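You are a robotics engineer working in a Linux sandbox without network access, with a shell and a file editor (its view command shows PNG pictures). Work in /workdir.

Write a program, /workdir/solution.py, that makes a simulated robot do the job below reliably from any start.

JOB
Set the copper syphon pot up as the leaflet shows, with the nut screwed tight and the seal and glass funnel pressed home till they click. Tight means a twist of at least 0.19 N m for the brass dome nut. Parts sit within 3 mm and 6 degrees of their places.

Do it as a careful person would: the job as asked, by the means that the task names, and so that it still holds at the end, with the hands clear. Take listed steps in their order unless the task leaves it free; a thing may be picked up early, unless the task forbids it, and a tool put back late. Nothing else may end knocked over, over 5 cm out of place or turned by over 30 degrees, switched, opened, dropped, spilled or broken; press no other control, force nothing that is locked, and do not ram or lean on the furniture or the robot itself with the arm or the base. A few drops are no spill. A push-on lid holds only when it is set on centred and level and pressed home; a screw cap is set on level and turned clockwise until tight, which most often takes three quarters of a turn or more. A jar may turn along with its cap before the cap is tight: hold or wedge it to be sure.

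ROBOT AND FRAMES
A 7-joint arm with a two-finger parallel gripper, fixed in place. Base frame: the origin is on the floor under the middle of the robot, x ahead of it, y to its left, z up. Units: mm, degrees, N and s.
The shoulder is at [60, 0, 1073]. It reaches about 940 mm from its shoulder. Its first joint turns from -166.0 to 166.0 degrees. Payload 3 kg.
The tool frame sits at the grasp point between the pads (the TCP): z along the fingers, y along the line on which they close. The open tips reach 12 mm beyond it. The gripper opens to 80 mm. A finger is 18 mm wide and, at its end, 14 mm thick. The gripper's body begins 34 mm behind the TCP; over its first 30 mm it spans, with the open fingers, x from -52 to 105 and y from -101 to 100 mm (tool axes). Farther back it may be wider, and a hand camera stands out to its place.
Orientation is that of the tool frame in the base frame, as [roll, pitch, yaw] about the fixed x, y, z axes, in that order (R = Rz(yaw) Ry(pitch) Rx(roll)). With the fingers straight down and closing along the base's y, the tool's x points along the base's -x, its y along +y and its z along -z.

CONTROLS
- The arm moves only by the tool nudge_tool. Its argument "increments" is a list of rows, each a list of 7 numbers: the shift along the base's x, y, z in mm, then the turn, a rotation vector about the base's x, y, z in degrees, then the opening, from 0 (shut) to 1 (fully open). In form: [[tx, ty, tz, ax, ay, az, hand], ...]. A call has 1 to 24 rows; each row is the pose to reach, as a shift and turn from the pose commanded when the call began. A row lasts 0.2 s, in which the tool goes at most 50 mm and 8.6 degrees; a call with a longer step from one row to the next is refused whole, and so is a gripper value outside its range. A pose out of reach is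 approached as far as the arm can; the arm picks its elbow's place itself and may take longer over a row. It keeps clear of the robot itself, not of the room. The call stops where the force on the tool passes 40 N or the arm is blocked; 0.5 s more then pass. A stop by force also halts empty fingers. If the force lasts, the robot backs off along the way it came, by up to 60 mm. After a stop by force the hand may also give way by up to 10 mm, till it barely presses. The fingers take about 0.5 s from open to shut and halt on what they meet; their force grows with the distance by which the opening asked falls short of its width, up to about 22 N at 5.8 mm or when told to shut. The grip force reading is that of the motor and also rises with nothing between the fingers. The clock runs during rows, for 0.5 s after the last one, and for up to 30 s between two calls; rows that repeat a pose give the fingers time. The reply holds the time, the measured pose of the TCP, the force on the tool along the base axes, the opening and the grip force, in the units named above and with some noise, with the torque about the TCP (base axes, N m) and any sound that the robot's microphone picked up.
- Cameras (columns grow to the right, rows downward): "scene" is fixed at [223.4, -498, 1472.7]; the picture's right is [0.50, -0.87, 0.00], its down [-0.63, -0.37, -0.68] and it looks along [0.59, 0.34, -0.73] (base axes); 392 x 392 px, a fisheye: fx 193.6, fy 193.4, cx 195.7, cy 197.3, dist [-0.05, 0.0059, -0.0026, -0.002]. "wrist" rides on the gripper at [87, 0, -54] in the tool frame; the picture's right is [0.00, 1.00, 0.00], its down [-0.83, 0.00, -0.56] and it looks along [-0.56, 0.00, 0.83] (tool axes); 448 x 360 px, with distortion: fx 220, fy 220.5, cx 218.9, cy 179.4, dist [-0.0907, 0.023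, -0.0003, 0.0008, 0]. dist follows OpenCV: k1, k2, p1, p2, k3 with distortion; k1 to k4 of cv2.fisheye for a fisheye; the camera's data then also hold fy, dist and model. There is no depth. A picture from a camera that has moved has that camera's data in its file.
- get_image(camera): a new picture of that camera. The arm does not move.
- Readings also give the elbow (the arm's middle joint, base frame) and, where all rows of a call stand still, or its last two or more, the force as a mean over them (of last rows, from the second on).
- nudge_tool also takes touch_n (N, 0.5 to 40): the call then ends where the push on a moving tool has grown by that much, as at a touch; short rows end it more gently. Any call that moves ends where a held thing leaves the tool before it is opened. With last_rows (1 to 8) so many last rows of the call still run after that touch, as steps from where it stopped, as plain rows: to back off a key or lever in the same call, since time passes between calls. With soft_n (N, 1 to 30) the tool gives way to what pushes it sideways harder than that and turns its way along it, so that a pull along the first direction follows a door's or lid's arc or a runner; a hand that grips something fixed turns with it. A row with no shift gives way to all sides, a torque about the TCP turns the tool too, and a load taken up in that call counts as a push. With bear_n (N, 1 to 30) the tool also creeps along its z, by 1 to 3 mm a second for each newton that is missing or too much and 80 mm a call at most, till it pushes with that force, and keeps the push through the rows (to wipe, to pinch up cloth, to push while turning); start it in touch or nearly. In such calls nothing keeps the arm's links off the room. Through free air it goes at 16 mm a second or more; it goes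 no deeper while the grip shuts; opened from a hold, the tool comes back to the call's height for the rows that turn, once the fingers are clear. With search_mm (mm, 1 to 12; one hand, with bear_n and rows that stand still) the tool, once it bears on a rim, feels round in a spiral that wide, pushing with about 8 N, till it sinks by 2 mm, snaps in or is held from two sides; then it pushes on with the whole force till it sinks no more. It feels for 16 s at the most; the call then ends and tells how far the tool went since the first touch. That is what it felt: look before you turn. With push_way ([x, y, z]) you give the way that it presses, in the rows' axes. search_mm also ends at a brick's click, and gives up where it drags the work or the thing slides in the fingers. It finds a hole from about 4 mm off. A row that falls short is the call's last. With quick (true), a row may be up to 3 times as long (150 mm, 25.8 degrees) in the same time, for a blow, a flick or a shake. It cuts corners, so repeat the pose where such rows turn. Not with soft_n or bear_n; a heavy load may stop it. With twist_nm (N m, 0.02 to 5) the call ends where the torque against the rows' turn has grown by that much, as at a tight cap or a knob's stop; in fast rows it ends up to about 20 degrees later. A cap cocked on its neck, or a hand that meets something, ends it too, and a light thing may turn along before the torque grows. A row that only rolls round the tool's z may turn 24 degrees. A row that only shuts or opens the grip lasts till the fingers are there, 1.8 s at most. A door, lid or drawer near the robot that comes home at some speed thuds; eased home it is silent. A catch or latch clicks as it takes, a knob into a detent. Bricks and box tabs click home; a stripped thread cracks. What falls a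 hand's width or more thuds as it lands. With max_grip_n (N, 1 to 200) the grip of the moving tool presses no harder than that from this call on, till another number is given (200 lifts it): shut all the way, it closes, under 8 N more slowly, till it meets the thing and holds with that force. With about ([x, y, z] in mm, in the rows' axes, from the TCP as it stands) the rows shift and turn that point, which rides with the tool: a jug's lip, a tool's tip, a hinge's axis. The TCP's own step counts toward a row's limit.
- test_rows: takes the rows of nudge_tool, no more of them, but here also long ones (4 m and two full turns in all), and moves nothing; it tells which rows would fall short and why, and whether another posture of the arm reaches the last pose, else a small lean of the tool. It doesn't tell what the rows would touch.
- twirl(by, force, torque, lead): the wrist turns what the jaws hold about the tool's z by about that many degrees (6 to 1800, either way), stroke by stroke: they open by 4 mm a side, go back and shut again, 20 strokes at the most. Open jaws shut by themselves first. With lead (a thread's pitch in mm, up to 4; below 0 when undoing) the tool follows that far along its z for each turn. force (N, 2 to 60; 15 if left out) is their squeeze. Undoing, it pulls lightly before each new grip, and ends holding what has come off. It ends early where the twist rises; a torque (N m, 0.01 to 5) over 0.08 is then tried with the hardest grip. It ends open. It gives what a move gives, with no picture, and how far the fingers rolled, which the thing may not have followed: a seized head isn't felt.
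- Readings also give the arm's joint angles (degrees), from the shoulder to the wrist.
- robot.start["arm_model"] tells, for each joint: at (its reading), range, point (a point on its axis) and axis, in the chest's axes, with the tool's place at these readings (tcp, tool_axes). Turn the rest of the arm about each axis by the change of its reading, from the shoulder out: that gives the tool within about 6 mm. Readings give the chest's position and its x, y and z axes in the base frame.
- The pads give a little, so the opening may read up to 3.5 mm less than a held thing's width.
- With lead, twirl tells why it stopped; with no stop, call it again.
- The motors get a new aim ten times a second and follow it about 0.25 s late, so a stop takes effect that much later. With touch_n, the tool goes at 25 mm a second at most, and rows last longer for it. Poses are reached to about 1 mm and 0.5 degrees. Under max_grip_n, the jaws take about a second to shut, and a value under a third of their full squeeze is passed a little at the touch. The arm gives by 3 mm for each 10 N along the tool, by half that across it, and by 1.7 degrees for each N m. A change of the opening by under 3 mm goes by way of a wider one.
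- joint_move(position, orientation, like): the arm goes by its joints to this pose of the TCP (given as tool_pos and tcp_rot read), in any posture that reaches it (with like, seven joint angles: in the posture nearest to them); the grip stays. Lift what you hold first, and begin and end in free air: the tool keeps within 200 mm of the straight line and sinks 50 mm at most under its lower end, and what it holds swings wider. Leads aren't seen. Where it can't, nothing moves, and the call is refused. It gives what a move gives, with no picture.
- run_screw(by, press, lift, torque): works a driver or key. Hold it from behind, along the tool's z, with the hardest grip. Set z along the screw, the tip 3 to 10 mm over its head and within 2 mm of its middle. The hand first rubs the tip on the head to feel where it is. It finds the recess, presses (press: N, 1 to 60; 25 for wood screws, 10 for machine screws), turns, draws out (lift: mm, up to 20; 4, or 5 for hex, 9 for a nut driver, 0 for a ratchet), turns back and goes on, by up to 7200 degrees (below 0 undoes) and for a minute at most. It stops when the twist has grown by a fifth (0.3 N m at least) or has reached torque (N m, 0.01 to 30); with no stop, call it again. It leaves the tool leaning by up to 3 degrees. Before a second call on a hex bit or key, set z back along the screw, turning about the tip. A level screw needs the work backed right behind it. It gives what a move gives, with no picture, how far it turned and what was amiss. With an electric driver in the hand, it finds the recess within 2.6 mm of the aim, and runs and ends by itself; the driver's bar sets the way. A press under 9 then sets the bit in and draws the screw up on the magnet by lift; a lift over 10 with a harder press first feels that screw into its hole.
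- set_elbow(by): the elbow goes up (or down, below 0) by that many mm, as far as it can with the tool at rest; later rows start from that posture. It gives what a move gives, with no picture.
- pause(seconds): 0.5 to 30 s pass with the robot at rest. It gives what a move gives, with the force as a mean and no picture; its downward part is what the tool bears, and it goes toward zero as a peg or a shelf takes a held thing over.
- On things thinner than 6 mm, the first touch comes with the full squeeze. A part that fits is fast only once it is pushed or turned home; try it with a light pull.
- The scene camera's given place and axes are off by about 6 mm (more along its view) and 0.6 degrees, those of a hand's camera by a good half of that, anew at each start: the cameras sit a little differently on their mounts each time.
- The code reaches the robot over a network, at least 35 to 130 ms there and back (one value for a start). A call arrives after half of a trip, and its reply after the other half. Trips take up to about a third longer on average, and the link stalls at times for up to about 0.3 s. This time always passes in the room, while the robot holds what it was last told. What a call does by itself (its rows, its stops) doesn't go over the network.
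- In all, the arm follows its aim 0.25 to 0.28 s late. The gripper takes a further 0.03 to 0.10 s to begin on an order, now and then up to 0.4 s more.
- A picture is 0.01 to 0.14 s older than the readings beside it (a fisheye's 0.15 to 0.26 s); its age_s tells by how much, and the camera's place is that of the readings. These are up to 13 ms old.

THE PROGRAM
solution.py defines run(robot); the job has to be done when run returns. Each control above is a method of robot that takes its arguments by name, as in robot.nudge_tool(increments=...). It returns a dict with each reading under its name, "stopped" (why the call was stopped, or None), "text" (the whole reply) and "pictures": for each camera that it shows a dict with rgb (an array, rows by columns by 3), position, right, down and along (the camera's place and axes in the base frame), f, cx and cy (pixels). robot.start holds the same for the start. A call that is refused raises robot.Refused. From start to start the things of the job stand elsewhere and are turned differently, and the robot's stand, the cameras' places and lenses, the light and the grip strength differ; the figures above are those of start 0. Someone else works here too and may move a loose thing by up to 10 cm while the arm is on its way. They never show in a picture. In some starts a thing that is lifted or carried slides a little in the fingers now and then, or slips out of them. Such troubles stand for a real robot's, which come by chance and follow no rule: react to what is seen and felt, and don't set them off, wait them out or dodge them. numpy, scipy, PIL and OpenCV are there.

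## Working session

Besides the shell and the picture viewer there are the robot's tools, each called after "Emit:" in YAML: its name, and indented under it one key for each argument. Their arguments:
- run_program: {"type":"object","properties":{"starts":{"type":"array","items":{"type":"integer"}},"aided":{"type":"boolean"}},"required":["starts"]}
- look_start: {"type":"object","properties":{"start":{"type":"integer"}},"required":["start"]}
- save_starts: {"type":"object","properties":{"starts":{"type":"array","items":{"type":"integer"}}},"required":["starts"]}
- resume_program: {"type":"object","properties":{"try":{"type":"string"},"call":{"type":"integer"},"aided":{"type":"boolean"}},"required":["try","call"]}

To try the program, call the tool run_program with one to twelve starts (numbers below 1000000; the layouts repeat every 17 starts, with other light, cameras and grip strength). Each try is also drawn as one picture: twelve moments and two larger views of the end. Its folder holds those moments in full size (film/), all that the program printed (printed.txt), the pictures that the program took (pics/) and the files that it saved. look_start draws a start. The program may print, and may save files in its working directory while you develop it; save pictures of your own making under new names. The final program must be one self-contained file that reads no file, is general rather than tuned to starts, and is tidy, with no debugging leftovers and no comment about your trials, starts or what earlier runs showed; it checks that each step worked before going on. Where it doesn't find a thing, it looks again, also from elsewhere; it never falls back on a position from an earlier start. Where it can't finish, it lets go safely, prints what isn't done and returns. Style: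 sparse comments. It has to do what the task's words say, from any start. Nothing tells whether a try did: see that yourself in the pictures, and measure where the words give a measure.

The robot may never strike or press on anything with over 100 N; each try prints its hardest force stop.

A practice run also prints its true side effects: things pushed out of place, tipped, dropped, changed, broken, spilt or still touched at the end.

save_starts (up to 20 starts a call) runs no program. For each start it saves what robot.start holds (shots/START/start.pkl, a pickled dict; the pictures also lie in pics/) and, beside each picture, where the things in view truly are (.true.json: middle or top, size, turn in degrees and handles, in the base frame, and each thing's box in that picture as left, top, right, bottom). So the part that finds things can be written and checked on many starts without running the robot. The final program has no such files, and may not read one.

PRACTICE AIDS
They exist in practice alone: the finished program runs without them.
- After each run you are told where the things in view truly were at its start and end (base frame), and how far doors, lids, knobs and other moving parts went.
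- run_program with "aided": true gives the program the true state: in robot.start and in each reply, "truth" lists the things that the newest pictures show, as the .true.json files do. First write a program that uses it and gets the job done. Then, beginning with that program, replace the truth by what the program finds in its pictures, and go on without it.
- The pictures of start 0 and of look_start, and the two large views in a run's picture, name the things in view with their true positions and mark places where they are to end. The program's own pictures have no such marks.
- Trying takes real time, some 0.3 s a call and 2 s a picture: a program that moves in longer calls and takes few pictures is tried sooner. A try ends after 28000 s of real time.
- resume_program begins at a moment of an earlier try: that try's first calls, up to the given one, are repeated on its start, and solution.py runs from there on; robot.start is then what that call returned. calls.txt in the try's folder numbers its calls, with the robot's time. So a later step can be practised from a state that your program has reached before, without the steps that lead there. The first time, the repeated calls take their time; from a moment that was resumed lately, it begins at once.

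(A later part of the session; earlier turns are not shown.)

```bash
cd /workdir && cat src/10_geometry.py src/20_parts.py src/40_body.py src/60_bench.py
```

```text
"""Assembles the copper syphon pot in the order of its leaflet.

Parts are found by matching the edges of their shapes to hand-camera pictures.
Poses are 4 x 4 matrices in the base frame; units are mm, degrees and N.
"""
import itertools

import cv2
import numpy as np
from scipy.optimize import least_squares
from scipy.spatial.transform import Rotation

UP = np.array([0.0, 0.0, 1.0])


# ---------------------------------------------------------------- geometry

def norm(v):
    return np.linalg.norm(v, axis=-1)


def unit(v):
    v = np.asarray(v, float)
    return v / np.maximum(norm(v), 1e-9)[..., None]


def turn(x=0.0, y=0.0, z=0.0):
    return Rotation.from_rotvec([x, y, z], degrees=True).as_matrix()


def rotvec(R):
    return Rotation.from_matrix(R).as_rotvec(degrees=True)


def pose(p=(0, 0, 0), R=None):
    T = np.eye(4)
    T[:3, 3] = p
    if R is not None:
        T[:3, :3] = R
    return T


def inv(T):
    return pose(-T[:3, :3].T @ T[:3, 3], T[:3, :3].T)


def apply(T, points):
    return np.asarray(points, float) @ T[:3, :3].T + T[:3, 3]


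def shifted(T, d):
    return pose(T[:3, 3] + d, T[:3, :3])


def raised(T, height):
    return shifted(T, UP * height)


def blend(A, B, s):
    R = turn(*(s * rotvec(B[:3, :3] @ A[:3, :3].T))) @ A[:3, :3]
    return pose(A[:3, 3] + s * (B[:3, 3] - A[:3, 3]), R)


def apart(A, B):
    return norm(A[:3, 3] - B[:3, 3]), norm(rotvec(A[:3, :3] @ B[:3, :3].T))


def heading(v):
    return np.degrees(np.arctan2(v[1], v[0]))


def wrap(angle, period=360.0):
    return (angle + period / 2) % period - period / 2


def tilt(T):
    return np.degrees(np.arccos(np.clip(T[2, 2], -1, 1)))


def arc(x, y, r, start, end, n):
    a = np.radians(np.linspace(start, end, n))
    return list(zip(x + r * np.cos(a), y + r * np.sin(a)))


def rounded(x, y, r):
    corners = ((x - r, y - r), (r - x, y - r), (r - x, r - y), (x - r, r - y))
    return [p for k, c in enumerate(corners) for p in arc(*c, r, 90 * k, 90 * k + 90, 6)]


def square(x, y, half):
    return [(x - half, y - half), (x + half, y - half), (x + half, y + half), (x - half, y + half)]


def subdivide(lengths, step):
    """Evenly spaced samples on several stretches: the stretch of each and the fraction along it."""
    count = np.maximum(1, np.round(np.asarray(lengths) / step).astype(int))
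    index = np.repeat(np.arange(len(count)), count)
    return index, (np.arange(len(index)) - (np.cumsum(count) - count)[index] + 0.5) / count[index]


class Outline:
    """Closed plane loops, with the material on their left, and their signed distance."""
    RES = 4

    def __init__(self, loops):
        loops = [np.array(loop, float) for loop in loops]
        self.a = np.vstack(loops)
        self.d = np.vstack([np.roll(loop, -1, 0) - loop for loop in loops])
        self.n = unit(self.d[:, ::-1] * [1, -1])
        self.n_before = np.vstack([unit((loop - np.roll(loop, 1, 0))[:, ::-1] * [1, -1]) for loop in loops])
        self.crease = (self.n * self.n_before).sum(1) < 0.8
        self.lo, self.hi = self.a.min(0) - 12, self.a.max(0) + 12
        solid = np.zeros((np.ceil((self.hi - self.lo) * self.RES).astype(int) + 2)[::-1], np.uint8)
        cv2.fillPoly(solid, [np.round((loop - self.lo) * self.RES * 16).astype(np.int32) for loop in loops], 1, shift=4)
        outside, inside = (cv2.distanceTransform(m, cv2.DIST_L2, 5) for m in (1 - solid, solid))
        self.table = (outside - np.maximum(inside - 1, 0)) / self.RES

    def distance(self, a, b):
        ca, cb = np.clip(a, self.lo[0], self.hi[0]), np.clip(b, self.lo[1], self.hi[1])
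        d = self.table[((cb - self.lo[1]) * self.RES + 0.5).astype(int), ((ca - self.lo[0]) * self.RES + 0.5).astype(int)]
        return d + 0.8 * np.hypot(a - ca, b - cb)


class Lathe:
    """A solid of revolution about an upright axis, from its (radius, height) section."""

    def __init__(self, section, at=(0, 0), glass=False):
        self.at, self.glass = np.array([*at, 0.0]), glass
        self.outline = Outline([section])
        mirrored = [(-r, z) for r, z in section[-2:0:-1]] if section[0][0] == 0 else []
        self.section = Outline([list(section) + mirrored])
        r, z = self.outline.a.T
        self.box = self.at + [[-r.max(), -r.max(), z.min()], [r.max(), r.max(), z.max()]]

    def distance(self, P):
        return self.section.distance(np.hypot(P[:, 0] - self.at[0], P[:, 1] - self.at[1]), P[:, 2])

    def place(self, rz, angle):
        return self.at + np.c_[rz[:, 0] * np.cos(angle), rz[:, 0] * np.sin(angle), rz[:, 1]]

    def skin(self, step):
        o = self.outline
        k, s = subdivide(norm(o.d), step)
        rz = np.vstack([o.a[k] + s[:, None] * o.d[k], o.a])
        k, s = subdivide(2 * np.pi * rz[:, 0], step)
        return self.place(rz[k], 2 * np.pi * s)

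    def edges(self, eye, step):
        o, e = self.outline, eye - self.at
        reach, bearing = np.hypot(e[0], e[1]) + 1e-6, np.arctan2(e[1], e[0])
        k, s = subdivide(2 * np.pi * o.a[:, 0], step)
        angle = 2 * np.pi * s
        sight = np.c_[reach * np.cos(angle - bearing), np.full(len(k), e[2])] - o.a[k]
        front, before = (sight * o.n[k]).sum(1) > 0, (sight * o.n_before[k]).sum(1) > 0
        keep = ((front != before) | (o.crease[k] & front)) & (o.a[k, 0] > 0)
        angle = angle[keep]
        points = [self.place(o.a[k[keep]], angle)]
        tangents = [np.c_[-np.sin(angle), np.cos(angle), 0 * angle]]
        k, s = subdivide(norm(o.d), step)
        rz = o.a[k] + s[:, None] * o.d[k]
        cosine = (rz[:, 0] - o.n[k, 1] * (e[2] - rz[:, 1]) / (o.n[k, 0] + 1e-9)) / reach
        keep = (abs(cosine) < 1) & (o.n[k, 0] > 0)
        for side in (1, -1):
            angle = bearing + side * np.arccos(cosine[keep])
            points.append(self.place(rz[keep], angle))
            tangents.append(self.place(unit(o.d[k[keep]]), angle) - self.at)
        return np.vstack(points), np.vstack(tangents)


class Prism:
    """Plane loops drawn out from one height to another."""
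    glass = False

    def __init__(self, loops, low, high, axes=(0, 1, 2)):
        self.outline, self.low, self.high = Outline(loops), low, high
        self.frame = np.eye(3)[list(axes)]
        self.box = np.c_[[self.outline.a.min(0), self.outline.a.max(0)], [low, high]] @ self.frame

    def distance(self, P):
        a, b, c = (P @ self.frame.T).T
        flat, high = self.outline.distance(a, b), np.maximum(self.low - c, c - self.high)
        return np.hypot(np.maximum(flat, 0), np.maximum(high, 0)) + np.minimum(np.maximum(flat, high), 0)

    def skin(self, step):
        o = self.outline
        k, s = subdivide(norm(o.d), step)
        rim = np.vstack([o.a[k] + s[:, None] * o.d[k], o.a])
        grid = np.mgrid[o.lo[0]:o.hi[0]:step, o.lo[1]:o.hi[1]:step].reshape(2, -1).T
        face = grid[o.distance(*grid.T) < 0]
        levels = np.linspace(self.low, self.high, int((self.high - self.low) / step) + 2)
        layers = [(rim, z) for z in levels] + [(face, self.low), (face, self.high)]
        return np.vstack([np.c_[p, np.full(len(p), z)] for p, z in layers]) @ self.frame

    def edges(self, eye, step):
        o, e = self.outline, self.frame @ eye
        k, s = subdivide(norm(o.d), step)
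        rim, along = o.a[k] + s[:, None] * o.d[k], np.c_[unit(o.d[k]), 0 * s]
        facing = ((e[:2] - rim) * o.n[k]).sum(1) > 0
        points, tangents = [], []
        for z, open_face in ((self.low, e[2] < self.low), (self.high, e[2] > self.high)):
            keep = facing | open_face
            points.append(np.c_[rim[keep], np.full(keep.sum(), z)])
            tangents.append(along[keep])
        front, before = ((e[:2] - o.a) * o.n).sum(1) > 0, ((e[:2] - o.a) * o.n_before).sum(1) > 0
        corners = o.a[(front != before) | (o.crease & front)]
        k, s = subdivide(np.full(len(corners), self.high - self.low), step)
        points.append(np.c_[corners[k], self.low + s * (self.high - self.low)])
        tangents.append(np.tile(UP, (len(k), 1)))
        return np.vstack(points) @ self.frame, np.vstack(tangents) @ self.frame


class Shape:
    """A rigid body made of lathes and prisms, with its origin at the middle of its foot."""

    def __init__(self, *solids):
        self.solids = solids
        corners = np.vstack([s.box for s in solids])
        self.lo, self.hi = corners.min(0), corners.max(0)
        self.middle, self.radius = (self.lo + self.hi) / 2, norm(self.hi - self.lo) / 2
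        self.round = all(isinstance(s, Lathe) for s in solids)
        skin = np.vstack([s.skin(7) for s in solids])
        self.skin = skin[self.distance(skin) > -1]

    def distance(self, P, opaque=False):
        d = np.full(len(P), 1e3)
        for solid in self.solids:
            if not (opaque and solid.glass):
                d = np.minimum(d, solid.distance(P))
        return d

    def hides(self, P, eye, margin):
        """Which points are behind this body, as seen from the eye."""
        way, far = unit(eye - P), norm(eye - P)
        slabs = (np.array([self.lo - 2, self.hi + 2])[:, None] - P) / (way + 1e-9)
        t, end = np.maximum(slabs.min(0).max(1), 1.0), np.minimum(slabs.max(0).min(1), far)
        hidden, live = np.zeros(len(P), bool), np.flatnonzero(t < end)
        while len(live):
            d = self.distance(P[live] + t[live, None] * way[live], opaque=True)
            hidden[live[d < margin]] = True
            t[live] += np.maximum(d, 1.5)
            live = live[(d >= margin) & (t[live] < end[live])]
        return hidden

    def edges(self, eye, step):
        P, D = (np.vstack(part) for part in zip(*(s.edges(eye, step) for s in self.solids)))
        keep = ~self.hides(P, eye, -0.3)
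        return P[keep], D[keep]


# ---------------------------------------------------------------- the parts

TABLE_HEIGHT = 750.0
POST, HEARTH, TUBE = (-58, 0), (18, 0), (68, 36)
PLINTH, BOARD_TOP = 18.0, 20.0
FORK_OUTLINE = (arc(0, 0, 13.8, 40, 320, 15) + arc(76, 0, 32.8, 195.8, 318, 12) + [(93, -21)]
                + arc(76, 0, 23.8, -62, -298, 20) + [(93, 21)] + arc(76, 0, 32.8, 42, 164.2, 12))
PADDLE = [(-4.5, 84), (4.5, 84), (11, 104), (11, 132), (8, 138.5), (3, 140), (-3, 140), (-8, 138.5), (-11, 132), (-11, 104)]
POST_SOLID = Lathe([(0, 18), (15.5, 18), (15.5, 21), (10, 26), (8.2, 44), (11.6, 75), (12.4, 105), (12, 134), (8.1, 168),
                    (8.1, 187), (12.8, 187), (12.8, 190), (0, 190)], POST)
CRADLE_SOLID = Lathe([(8, 20), (13.5, 20), (13.5, 120), (8, 120)], (-40, 20))

SHAPES = {
    "stand": Shape(
        Prism([rounded(87.5, 57.3, 23), arc(*HEARTH, 29.6, 360, 10, 36)], 4, PLINTH),
        Lathe([(0, 4), (31, 4), (31, 13), (0, 13)], HEARTH),
        POST_SOLID,
        Prism([square(*POST, 6)], 190, 198.5),
        Lathe([(0, 198), (3.9, 198), (3.9, 208), (2.9, 209.2), (0, 209.2)], POST),
        Lathe([(7, 18), (9.3, 18), (9.3, 60), (7, 60)], TUBE)),
    "board": Shape(Prism([rounded(115, 56, 8)], 0, BOARD_TOP), CRADLE_SOLID),
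    "burner": Shape(Lathe([(0, 0), (26.8, 0), (28, 1.2), (28, 24), (24.4, 24), (24.4, 29), (23.4, 31.4), (18.2, 33.8),
                           (13.2, 34.6), (13.2, 38.2), (8.6, 38.2), (7.5, 36.5), (7.5, 18), (0, 18)])),
    "wick holder": Shape(Lathe([(0, 0), (6.5, 0), (6.5, 14), (11, 14), (11, 24.1), (5.4, 24.1), (5.4, 33.7), (3.7, 33.7),
                                (3.7, 38.5), (0, 38.5)])),
    "snuffer": Shape(Lathe([(0, 0), (9.9, 0), (9.9, 18), (8.8, 20.2), (6.7, 22), (3, 22.8), (0, 23)])),
    "windscreen": Shape(Lathe([(25.4, 0), (28.1, 0), (28.1, 54), (25.4, 54)])),
    "fork arm": Shape(Prism([FORK_OUTLINE, square(0, 0, 6.5)[::-1]], 0, 8.9)),
    "nut": Shape(Lathe([(0, 0), (10.7, 0), (13, 2.4), (13, 14.5), (12.1, 16.9), (9.3, 20.2), (4.6, 21.9), (0, 22)])),
    "globe": Shape(
        Lathe([(0, 0)] + arc(0, 39, 39.8, -75, 62, 14) + [(18.3, 93), (0, 93)], glass=True),
        Lathe([(16.8, 93.5), (22.2, 93.5), (22.2, 100.5), (27.8, 100.5), (27.8, 112), (16.8, 112)])),
    "seal": Shape(Lathe([(7.6, 0), (13.7, 0), (16, 11), (20.7, 11), (20.7, 20.1), (9.6, 20.1), (7.6, 17.8)])),
    "funnel": Shape(
        Lathe([(0, 0), (6.7, 0), (6.7, 98), (0, 98)], glass=True),
        Lathe([(7, 98), (12.8, 98), (12.8, 107), (7, 107)]),
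        Lathe([(7, 107), (12, 107), (22, 110), (30, 116), (34, 124), (35.9, 135), (35.9, 210.3), (33.6, 210.3), (33.6, 134),
               (32, 125), (27.5, 118.5), (21, 113), (7, 109)], glass=True)),
    "filter": Shape(Lathe([(0, 0), (3, 0), (3, 16.5), (18.7, 16.5), (18.7, 19), (2.4, 21), (2.4, 81.3), (6.7, 81.3), (6.7, 93),
                           (5.2, 95), (0, 95)])),
    "lid": Shape(Lathe([(0, 0), (31, 0), (31, 7.3), (37.4, 7.3), (37.4, 9.8), (25.2, 13.1), (10, 15), (4.8, 16), (4.8, 17.6),
                        (8.3, 17.6), (8.3, 27.3), (0, 27.3)])),
    "stirrer": Shape(Lathe([(0, 0), (5, 0), (5, 85), (0, 85)]), Prism([PADDLE], -2, 2, axes=(0, 2, 1))),
}
ON_BOARD = {"wick holder": (-14, -34, 6), "globe": (60, -12, 12), "funnel": (-40, 20, 22), "filter": (-92, -28, 5),
            "stirrer": (14, 36, 3)}
ON_TABLE = ["windscreen", "burner", "lid", "fork arm", "seal", "nut", "snuffer"]
COPPER = (0.53, -0.56)  # logarithms of red and of blue over green
TINTS = {"burner": COPPER, "lid": COPPER, "fork arm": COPPER, "windscreen": (0.3, -0.3), "seal": (0.85, -0.25),
         "nut": (0.29, -0.8), "snuffer": (0.11, -0.11)}

# ---------------------------------------------------------------- the robot's body

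PALM = [(20, -34), (-20, -34), (-21, -50), (-31, -92), (-31, -100), (-20, -126), (20, -126), (31, -100), (31, -92), (21, -50)]
HAND_SKIN = Shape(
    Prism([PALM], -102, 102, axes=(0, 2, 1)),
    Prism([[(-53, -40), (-53, -92), (-20, -92), (-20, -40)]], -21, 21, axes=(0, 2, 1)),
    Prism([[(99, -45), (74, -61), (90, -84), (114, -68)]], -21, 21, axes=(0, 2, 1)),
    Prism([[(90, -66), (28, -94), (28, -106), (90, -80)]], -8, 8, axes=(0, 2, 1)),
    Prism([[(-32, -90), (32, -90), (32, 0), (-32, 0)]], -170, -122),
    Lathe([(0, -200), (48, -200), (48, -118), (0, -118)])).skin
FINGER_SKIN = Prism([FINGER[::-1]], -9.5, 9.5, axes=(1, 2, 0)).skin(4)


def aim(yaw, lean=0.0):
    """Hand orientation whose camera faces along yaw; a positive lean tips the fingers that way."""
    return turn(z=yaw) @ turn(y=-lean) @ np.diag([-1.0, 1.0, -1.0])


def facing(T):
    """The hand's yaw, unwound so that the last joint stays within its range."""
    outward = heading(T[:2, 3]) + 45
    return outward + wrap(heading(T[:3, 1]) - 90 - outward)


def stride(A, B, step, degrees=5.0, eased=False):
    """Poses from A (left out) to B."""
    spin = facing(B) - facing(A)
    spin = wrap(spin) if abs(spin) > 320 else spin
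    unspun = pose(B[:3, 3], turn(z=-spin) @ B[:3, :3])
    distance, angle = apart(A, unspun)
    count = max(distance / step, np.hypot(spin, angle) / degrees, 1e-3)
    shares = np.linspace(0, 1, int(np.ceil(count * 1.5 if eased else count)) + 1)[1:]
    poses = []
    for s in shares ** 2 * (3 - 2 * shares) if eased else shares:
        T = blend(A, unspun, s)
        poses.append(pose(T[:3, 3], turn(z=s * spin) @ T[:3, :3]))
    return poses


def backed(T, distance):
    return shifted(T, -distance * T[:3, 2])


def finger_points(width):
    finger = FINGER_SKIN + [0, width / 2, 0]
    return np.vstack([finger, finger * [1, -1, 1]])


class Chain:
    """The arm's kinematics."""
    GIRTH = np.array([35, 35, 50, 55, 52, 42, 35, 57, 57, 70])

    def __init__(self, start):
        model, chest = start["arm_model"], pose(start["chest position"], np.array(start["chest axes"]).T)
        self.zero, self.range = np.array(model["at"]), np.array(model["range"])
        self.points, self.axes = apply(chest, model["point"]), unit(model["axis"]) @ chest[:3, :3].T
        self.tool = chest @ pose(model["tcp"], Rotation.from_matrix(np.array(model["tool_axes"]).T).as_matrix())
        self.shoulder = self.points[0]

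    def forward(self, q):
        R, t, points, axes = np.eye(3), np.zeros(3), [], []
        for point, axis, angle in zip(self.points, self.axes, np.radians(q - self.zero)):
            points.append(R @ point + t)
            axes.append(R @ axis)
            R = R @ cv2.Rodrigues(axis * angle)[0]
            t = points[-1] - R @ point
        return pose(t, R) @ self.tool, np.array(points), np.array(axes)

    def solve(self, T, q, rounds=6):
        """The joint angles for T that lie nearest to q, or None."""
        for _ in range(rounds):
            X, points, axes = self.forward(q)
            miss = np.r_[T[:3, 3] - X[:3, 3], 200 * np.radians(rotvec(T[:3, :3] @ X[:3, :3].T))]
            if norm(miss) < 0.7:
                return q
            J = np.vstack([np.cross(axes, X[:3, 3] - points).T, 200 * axes.T])
            change = np.degrees(J.T @ np.linalg.solve(J @ J.T + 30 * np.eye(6), miss))
            q = q + change * min(1, 20 / abs(change).max())
        return None

    def slack(self, q):
        return min((q - self.range[:, 0]).min(), (self.range[:, 1] - q).min(), q[3] - 40, abs(q[5]) - 5)

    def postures(self, T):
        """Elbow-up postures that reach T, the easiest first."""
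        found, outward = [], heading(T[:3, 3] - self.shoulder)
        for elbow, forearm in itertools.product((0, 30, -30, 55, -55), (0, 130, -130)):
            roll = wrap(outward - facing(T) - forearm + 45) - 45
            q = self.solve(T, np.array([outward - 0.85 * elbow, 40, elbow, 90, forearm, 45, roll]), 30)
            if q is not None:
                q[4], q[6] = wrap(q[4]), wrap(q[6] + 45) - 45
                if self.slack(q) > 4:
                    found.append(q)
        return sorted(found, key=lambda q: abs(q[2]) + 0.3 * abs(q[4]))

    def links(self, q):
        """Centres of the balls, of radii GIRTH, that stand for the wrist and forearm."""
        T, points, axes = self.forward(q)
        wrist, along, across, roll = points[5], axes[4], axes[5], apply(T, (0, 0, -207))
        offsets = ((0, 0), (0, 80), (60, 80), (130, 75), (210, 0), (280, 0))
        return np.array([roll, roll - 35 * T[:3, 2], (roll + wrist) / 2,
                         *(wrist - a * along + b * across for a, b in offsets), points[3]])

    def stretch(self, T):
        """How far the wrist is from the shoulder with the tool at T."""
        d = apply(T, (0, 0, -207)) - self.shoulder
        along = d @ T[:3, 2]
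        return np.hypot(np.sqrt(d @ d - along ** 2) - 88, along)


# ---------------------------------------------------------------- keeping clear

BACKDROP = Shape(Prism([[(135, 0), (520, 0), (520, 290), (290, 290)]], -30, 450, axes=(1, 2, 0)),
                 Prism([[(290, 0), (520, 0), (520, 290), (290, 290)]], -400, -30, axes=(1, 2, 0)))


class Bench:
    """What stands on the table, and how much room it leaves the arm."""

    def __init__(self, chain):
        self.chain, self.places, self.table = chain, {}, TABLE_HEIGHT

    def things(self, *skip):
        return [(SHAPES[name], place) for name, place in self.places.items() if name not in skip]

    def vacant(self, name, spots):
        """Which spots of the table leave room for this thing."""
        free = np.ones(len(spots), bool)
        if "stand" in self.places and name != "stand":
            free = BACKDROP.distance(apply(inv(self.places["stand"]), spots + 5 * UP)) > 0
        for shape, place in self.things(name):
            local = apply(inv(place), spots)[:, :2]
            if place[2, 3] < self.table + 10:
                free &= norm(local) > shape.hi[0] + 5 if shape.round else norm(local - np.clip(local, shape.lo[:2], shape.hi[:2])) > 3
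        return free

    def gap(self, points, skip=(), girth=None):
        girth = np.zeros(len(points)) if girth is None else girth
        gap = min(60.0, (points[:, 2] - girth).min() - self.table)
        lo, hi = points.min(0), points.max(0)
        behind = [(BACKDROP, self.places["stand"])] if "stand" in self.places else []
        for shape, place in self.things(*skip) + behind:
            middle, reach = apply(place, shape.middle), gap + girth.max()
            if norm(middle - np.clip(middle, lo, hi)) - shape.radius < reach:
                local = apply(inv(place), points)
                near = ((local > shape.lo - reach) & (local < shape.hi + reach)).all(1)
                if near.any():
                    gap = min(gap, (shape.distance(local[near]) - girth[near]).min())
        return gap

    def room(self, T, width, name):
        """Clearance of the hand as it works on a part; its fingertips may come close to what is below."""
        fingers = apply(T, finger_points(width))
        if self.gap(fingers, [name]) < 0.3:
            return -1.0
        return min(self.gap(apply(T, HAND_SKIN), [name]), 2 * self.gap(fingers + 10 * UP, [name]))

    def trace(self, stops, q):
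        """The arm's clearances along a path and the posture at its end; no posture if the joints can't follow."""
        gaps = []
        for T in [stops[0]] + [T for A, B in zip(stops, stops[1:]) for T in stride(A, B, 20, 6)]:
            q = self.chain.solve(T, q)
            if q is None or (gaps and self.chain.slack(q) < 2):
                return np.array([-99.0]), None
            gaps.append(self.gap(self.chain.links(q), girth=Chain.GIRTH))
        return np.array(gaps), q

    def detours(self, A, B):
        def via(T, rise, inward):
            top = max(A[2, 3], B[2, 3]) + rise
            return shifted(T, np.r_[-inward * unit(T[:2, 3] - self.chain.shoulder[:2]), top - T[2, 3]])

        ways = [[A, B]]
        for rise, inward in itertools.product((0, 50, 110, 180, 260, 340), (0, 60, 130, 220)):
            a, b = via(A, rise, inward), via(B, rise, inward)
            ways += [[A, a, B], [A, b, B], [A, a, b, B]]
            if inward:
                ways += [[A, via(A, rise, 0), b, B], [A, a, via(B, rise, 0), B]]
        ways = [way for way in ways if all(self.chain.stretch(T) < 714 for T in way)]
        return sorted(ways, key=lambda way: sum(apart(*leg)[0] + 30 for leg in zip(way, way[1:])))

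    def route(self, A, q, stops, load):
        """A clear way from A to the first stop, in a posture that can go on through the other stops."""
        ends = [(T[:3, 3], 0.9 * self.gap(apply(T, load)) - 1) for T in (A, stops[0])]
        gaps = {}

        def clear(T, margin):
            key = T.round(3).tobytes()
            if key not in gaps:
                gaps[key] = self.gap(apply(T, load))
            return gaps[key] >= min(margin, *(gap + 0.1 * norm(T[:3, 3] - p) for p, gap in ends))

        ways, tries = self.detours(A, stops[0]), 0
        for margin, way in itertools.product((28, 14, 6), ways):
            if all(clear(T, margin) for leg in zip(way, way[1:]) for T in stride(*leg, 18, 6)[::-1]):
                room, there = self.trace(way, q)
                if there is not None and room.min() > min(15, room[0] - 2) and self.trace(stops, there)[0].min() > 12:
                    return way[1:]
                tries += 1
                if tries > 9:
                    break
        return None

    def perches(self, T, load):
        """Poses with the hand turned as at T, high over the table."""
        out, drop = T[:2, 3] - self.chain.shoulder[:2], -(load @ T[2, :3]).min()
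        for height, radius in itertools.product((400, 330, 260, 470), (min(norm(out), 620), 540, 690, 460)):
            yield pose((*(self.chain.shoulder[:2] + unit(out) * radius), self.table + height + drop), T[:3, :3])

    def postures(self, stops):
        """The postures in which the arm can work through these stops."""
        for q in self.chain.postures(stops[0]):
            gaps, end = self.trace(stops, q)
            if gaps.min() > 20 and min(self.chain.slack(q), self.chain.slack(end)) > 8:
                yield q

    def can_swing(self, q, goal, load):
        return all(self.gap(apply(self.chain.forward(leg)[0], load)) > 45 and self.gap(self.chain.links(leg), girth=Chain.GIRTH) > 35
                   for leg in np.linspace(q, goal, int(abs(goal - q).max() / 6) + 2))

    def change_posture(self, A, q, stops, load):
        """A way up from A, and a posture to swing into there that leads down to the stops."""
        ways = filter(None, (self.route(A, q, [T], load) for T in self.perches(A, load)))
        ups = [(way, self.trace([A, *way], q)[1]) for way in itertools.islice(ways, 4)]
        for goal in self.postures(stops):
            for T in self.perches(stops[0], load):
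                high = self.trace([stops[0], T], goal)[1]
                if high is not None and self.chain.slack(high) > 12:
                    way = next((way for way, up in ups if self.can_swing(up, high, load)), None)
                    if way and self.route(T, high, stops, load):
                        return way, high
        raise Trouble("no clear way")

    def best(self, options):
        """Of (merit, stops) pairs, the best that the arm can reach."""
        for merit, stops in sorted(options, key=lambda option: -option[0])[:30]:
            if next(self.postures(stops), None) is not None:
                return merit, stops
        return -99.0, None
```

```bash
cd /workdir && cat src/65_scout.py src/70_job.py
```

```text
# ---------------------------------------------------------------- finding things

BEARINGS = (45, 0, 90, -45, 135, -90)
# Hand places from the stand, in axes that point away from the robot, with the hand's yaw and lean.
VANTAGES = [((-131, 160, 350), -45, -10), ((-25, 171, 370), -85, 0), ((-128, -118, 350), 45, 10),
            ((-36, 42, 370), 140, -15), ((-56, 20, 370), 190, 0)]
SURE = 0.33


class Scout:
    """Moves the hand about and keeps the map of the table up to date."""

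    def __init__(self, robot):
        self.robot, self.arm = robot, Arm(robot)
        self.bench = Bench(self.arm.chain)
        self.places = self.bench.places
        self.held = self.hold = None

    def load(self):
        points = [HAND_SKIN, finger_points(max(self.arm.opening, self.arm.width))]
        return np.vstack(points + ([apply(self.hold, SHAPES[self.held].skin)] if self.held else []))

    def travel(self, *stops):
        """Brings the hand to the first stop, in a posture that can go on through the others."""
        arm, bench, load = self.arm, self.bench, self.load()
        for _ in range(3):
            way = bench.route(arm.tool, arm.joints, stops, load)
            if way:
                return arm.go(*way, step=35 if self.held else 45)
            way, posture = bench.change_posture(arm.tool, arm.joints, stops, load)
            arm.go(*way)
            arm.swing(posture)
        raise Trouble("no clear way")

    def fit(self, name, T, views, shift, turns=(0, 0, 0), R=np.eye(3), **options):
        """The pose near T that suits the pictures best, and how well it does (0 to 1)."""
        shape, others = SHAPES[name], self.bench.things(name)
        if self.held not in (None, name):
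            others.append((SHAPES[self.held], views[0].tool @ self.hold))
        turns = (*turns[:2], 0 if shape.round else turns[2])
        return refine(shape, T, views, freedom(shift, turns, R), others, **options)

    def fit_level(self, name, T, views, spread, spin, **options):
        """Fits a thing whose height is known. One level look tells too little about how far off it is."""
        sight = unit(apply(T, SHAPES[name].middle) - views[0].eye)
        depth = spread if len(views) > 1 or sight[2] < -0.45 else 0.1
        return self.fit(name, T, views, (depth, spread, 0), (0, 0, spin), turn(z=heading(sight)), **options)

    def settle_on(self, name, starts, views, spread):
        """The best of several guesses at where a thing stands, or None."""
        shape, best = SHAPES[name], (SURE, None)
        for T in starts:
            first = np.clip(0.8 * spread * views[0].focal[0] / norm(T[:3, 3] - views[0].eye), 4, 12)
            T, share = self.fit_level(name, T, views, spread, 6, reaches=(first, first / 2, 2.5, 2, 1.5))
            if name in TINTS and len(starts) > 1:
                share *= np.exp(-(max(0, norm(tint(shape, T, views) - TINTS[name]) - 0.18) / 0.2) ** 2)
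            best = max(best, (share, T), key=lambda option: option[0])
        return best[1]

    def spot(self, name, views, around, reach):
        """Searches the pictures for a thing that stands on the table, and notes its place."""
        shape = SHAPES[name]
        step, vacant = np.clip(shape.radius / 7, 3.5, 10), lambda spots: self.bench.vacant(name, spots)
        centre = np.array([*around[:2], self.bench.table])
        if shape.round:
            starts = scan(shape, views, centre, reach, step, [0], vacant, 6)
        else:
            starts = [fine for T in scan(shape, views[:3], centre, reach, step, range(0, 360, 9), vacant, 8)
                      for fine in scan(shape, views, T[:3, 3], 2 * step, step / 2.5, heading(T[:3, 0]) + np.arange(-9, 10, 3), vacant, 1)]
            step /= 2.5
        place = self.settle_on(name, starts, views, step)
        if place is not None:
            self.places[name] = place
        return place is not None

    def check(self, name, views, spread=3):
        """Measures a thing anew where the map has it; tells whether it is still there."""
        place = self.settle_on(name, [self.places[name]], views, spread)
        if place is not None:
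            self.places[name] = place
        return place is not None

    def tour(self, vantages, move):
        stand, views = self.places["stand"][:3, 3], []
        for offset, yaw, lean in vantages:
            move(pose(stand + turn(z=heading(stand)) @ offset, aim(heading(stand) + yaw, lean)))
            views.append(self.arm.look())
        return views

    def survey(self):
        arm, places = self.arm, self.places
        arm.go(raised(arm.tool, max(0, TABLE_HEIGHT + 400 - arm.tool[2, 3])))
        for bearing in BEARINGS:
            arm.go(pose(turn(z=bearing) @ [565, 0, TABLE_HEIGHT + 450], aim(bearing)))
            views = [arm.look()]
            if self.spot("stand", views, turn(z=bearing) @ [700, 0, 0], 330):
                break
        else:
            raise Trouble("the stand is not found")
        views += self.tour(VANTAGES, arm.go)
        arm.mount = calibrate(views, arm.mount)
        places["stand"] = self.fit("stand", places["stand"], views, (8, 8, 10), (0, 0, 6), reaches=(6, 4, 3, 2, 1.5, 1.5))[0]
        if abs(places["stand"][2, 3] - TABLE_HEIGHT) > 2.5:
            self.bench.table = places["stand"][2, 3]
        places["stand"][2, 3] = self.bench.table
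        for extra in (None, (40, 0, -30), (-70, 0, 30)):
            if extra:
                views = self.tour([(np.add(offset, extra) + 30 * UP, yaw + 20, lean) for offset, yaw, lean in VANTAGES], arm.go)
            self.take_stock(views)
            if len(places) == len(SHAPES):
                return
        raise Trouble("not found: " + ", ".join(name for name in SHAPES if name not in places))

    def take_stock(self, views):
        places, middle = self.places, self.places["stand"][:3, 3]
        if "board" not in places:
            self.spot("board", views, middle, 360)
        for name, offset in ON_BOARD.items():
            if name not in places and "board" in places:
                guess = places["board"] @ pose(offset)
                place = self.settle_on(name, [guess], views, 3)
                places[name] = guess if place is None else place
        for name in ON_TABLE:
            if name not in places:
                self.spot(name, views, middle, 380)

    def seek(self, name):
        """Finds a thing that has left its place, from over that place and then from farther off."""
        last = self.places[name][:3, 3].copy()
        views = []
        for offset, yaw, lean in [((-130, 0, 330), 0, 0), ((-60, 90, 330), -60, 0), ((-60, -90, 330), 60, 0), ((-40, 0, 370), 170, -10)]:
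            try:
                self.travel(pose((*(last + turn(z=heading(last)) @ offset)[:2], self.bench.table + offset[2]),
                                 aim(heading(last) + yaw, lean)))
            except Trouble:
                continue
            views.append(self.arm.look())
            if len(views) > 1 and (self.check(name, views) or self.spot(name, views, last, 80 * len(views))):
                return
        raise Trouble("it is not found")


# ---------------------------------------------------------------- the steps

class Grip:
    """A way to hold a part: where, how wide it is there, the hand's lean and, unless it is round, the hand's yaws."""

    def __init__(self, point, width, lean, back=0.0, yaws=None, play=0):
        self.point, self.width, self.lean, self.back, self.yaws, self.play = point, width, lean, back, yaws, play
        self.level = lean < 0
        self.wide = min(80, width + (10 if self.level else 18))


def grips(height, width, *leans, **options):
    return [Grip((0, 0, height), width, lean, **options) for lean in leans]


class Step:
    """One panel of the leaflet: a part is drawn `lift` upward and lowered by `rise` onto a point of another part."""

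    def __init__(self, name, onto, seat, lift, rise, entry, ways):
        self.name, self.onto, self.seat, self.grips = name, onto, seat, ways
        self.lift, self.rise, self.entry = lift, rise, entry


STEPS = [
    Step("burner", "stand", (*HEARTH, 13), 40, 25, 6, grips(24, 56, 15, 22)),
    Step("wick holder", "burner", (0, 0, 24), 22, 30, 13, grips(29, 22, -60, -65, -55, back=4)),
    Step("snuffer", "wick holder", (0, 0, 24), 40, 30, 15, grips(17, 20, 10, 20)),
    Step("windscreen", "burner", (0, 0, 24), 40, 68, 8, grips(46, 56.8, 15, 22)),
    Step("fork arm", "stand", (*POST, 190), 45, 38, 19,
         [Grip((20.2, 0, 14), 68.3, 0, yaws=(90, -90)), Grip((30, 0, 14), 18, 0, yaws=(0, 180))]),
    Step("nut", "stand", (*POST, 199), 45, 30, 10, grips(15, 25.6, 0)),
    Step("globe", "fork arm", (76, 0, -91), 60, 12.5, 7, grips(116, 56, 15, 22, 30)),
    Step("seal", "globe", (0, 0, 101), 40, 30, 10, grips(24, 42, 0)),
    Step("funnel", "seal", (0, 0, -78), 115, 118, 98, grips(200, 72, 22, 30)),
    Step("filter", "funnel", (0, 0, 105), 45, 125, 10, grips(99, 13, 12)),
    Step("lid", "funnel", (0, 0, 203), 40, 25, 5, grips(29, 16, 12, 20)),
    Step("stirrer", "stand", (*TUBE, 18), 40, 60, 42, grips(120, 4, 40, 50, 60, back=8, yaws=(0, 180), play=45)),
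]
SIDEWAYS = {"globe": 90, "stirrer": 60}


class Planner(Scout):
    """Chooses how to take hold of a part and how to bring it home."""

    def rate(self, step, grip, stops, width, spent=0):
        strain = max(self.arm.chain.stretch(T) for T in stops)
        if strain > 712:
            return -99.0
        room = 18
        for T in (*stops[1:], stops[0], blend(stops[0], stops[1], 0.6)):
            room = min(room, self.bench.room(T, width, step.name)) if room > 0 else room
        spent += abs(wrap(facing(stops[1]) - heading(stops[1][:2, 3]) - 180 * grip.level))
        return room - 0.02 * spent - 0.15 * max(0, strain - 690)

    def pick_stops(self, step, grip, yaw):
        grasp = backed(pose(apply(self.places[step.name], grip.point), aim(yaw, grip.lean)), grip.back)
        lifted = raised(grasp, step.lift)
        return [backed(grasp, 80), grasp, lifted, backed(lifted, 70)] if grip.level else [backed(grasp, 55), grasp, lifted]

    def plan_pick(self, step, grip):
        place = self.places[step.name]
        outward = heading(place[:2, 3] - self.arm.chain.shoulder[:2])
        if grip.yaws:
            choices = [(heading(place[:3, 0]) + yaw + off, 5 * abs(off))
                       for yaw in grip.yaws for off in range(-grip.play, grip.play + 1, 5)]
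        else:
            choices = [(outward + off, 0) for off in (range(132, 229, 3) if grip.level else range(-108, 200, 6))]
        options = [(self.pick_stops(step, grip, yaw), spent) for yaw, spent in choices]
        return self.bench.best([(self.rate(step, grip, stops, grip.wide, spent), stops) for stops, spent in options])

    def seat(self, step):
        return self.places[step.onto] @ pose(step.seat)

    def place_stops(self, step, hold, spin):
        home = self.seat(step) @ pose(R=turn(z=spin)) @ inv(hold)
        stops = [raised(home, step.rise), home, backed(home, 55)]
        if step.name in SIDEWAYS:
            stops.insert(0, shifted(stops[0], SIDEWAYS[step.name] * self.places["stand"][:3, 0]))
        return stops

    def plan_place(self, step, grip, hold):
        spins = {"fork arm": [0], "stirrer": [0, 180]}.get(step.name, range(0, 360, 12))
        options = [self.place_stops(step, hold, spin) for spin in spins]
        return self.bench.best([(self.rate(step, grip, stops, grip.width + 6), stops) for stops in options])

    def expected_hold(self, step, grip, grasp):
        place = self.places[step.name]
        if grip.play:
            place = pose(place[:3, 3], turn(z=facing(grasp)))
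        return inv(grasp) @ place

    def plan(self, step):
        """The grip that leaves most room both where the part stands and where it goes."""
        best = (-50, None, None)
        for grip in step.grips:
            merit, stops = self.plan_pick(step, grip)
            if merit > best[0]:
                merit = min(merit, self.plan_place(step, grip, self.expected_hold(step, grip, stops[1]))[0])
                best = max(best, (merit, grip, stops), key=lambda option: option[0])
            if best[0] > 7:
                break
        return best
```

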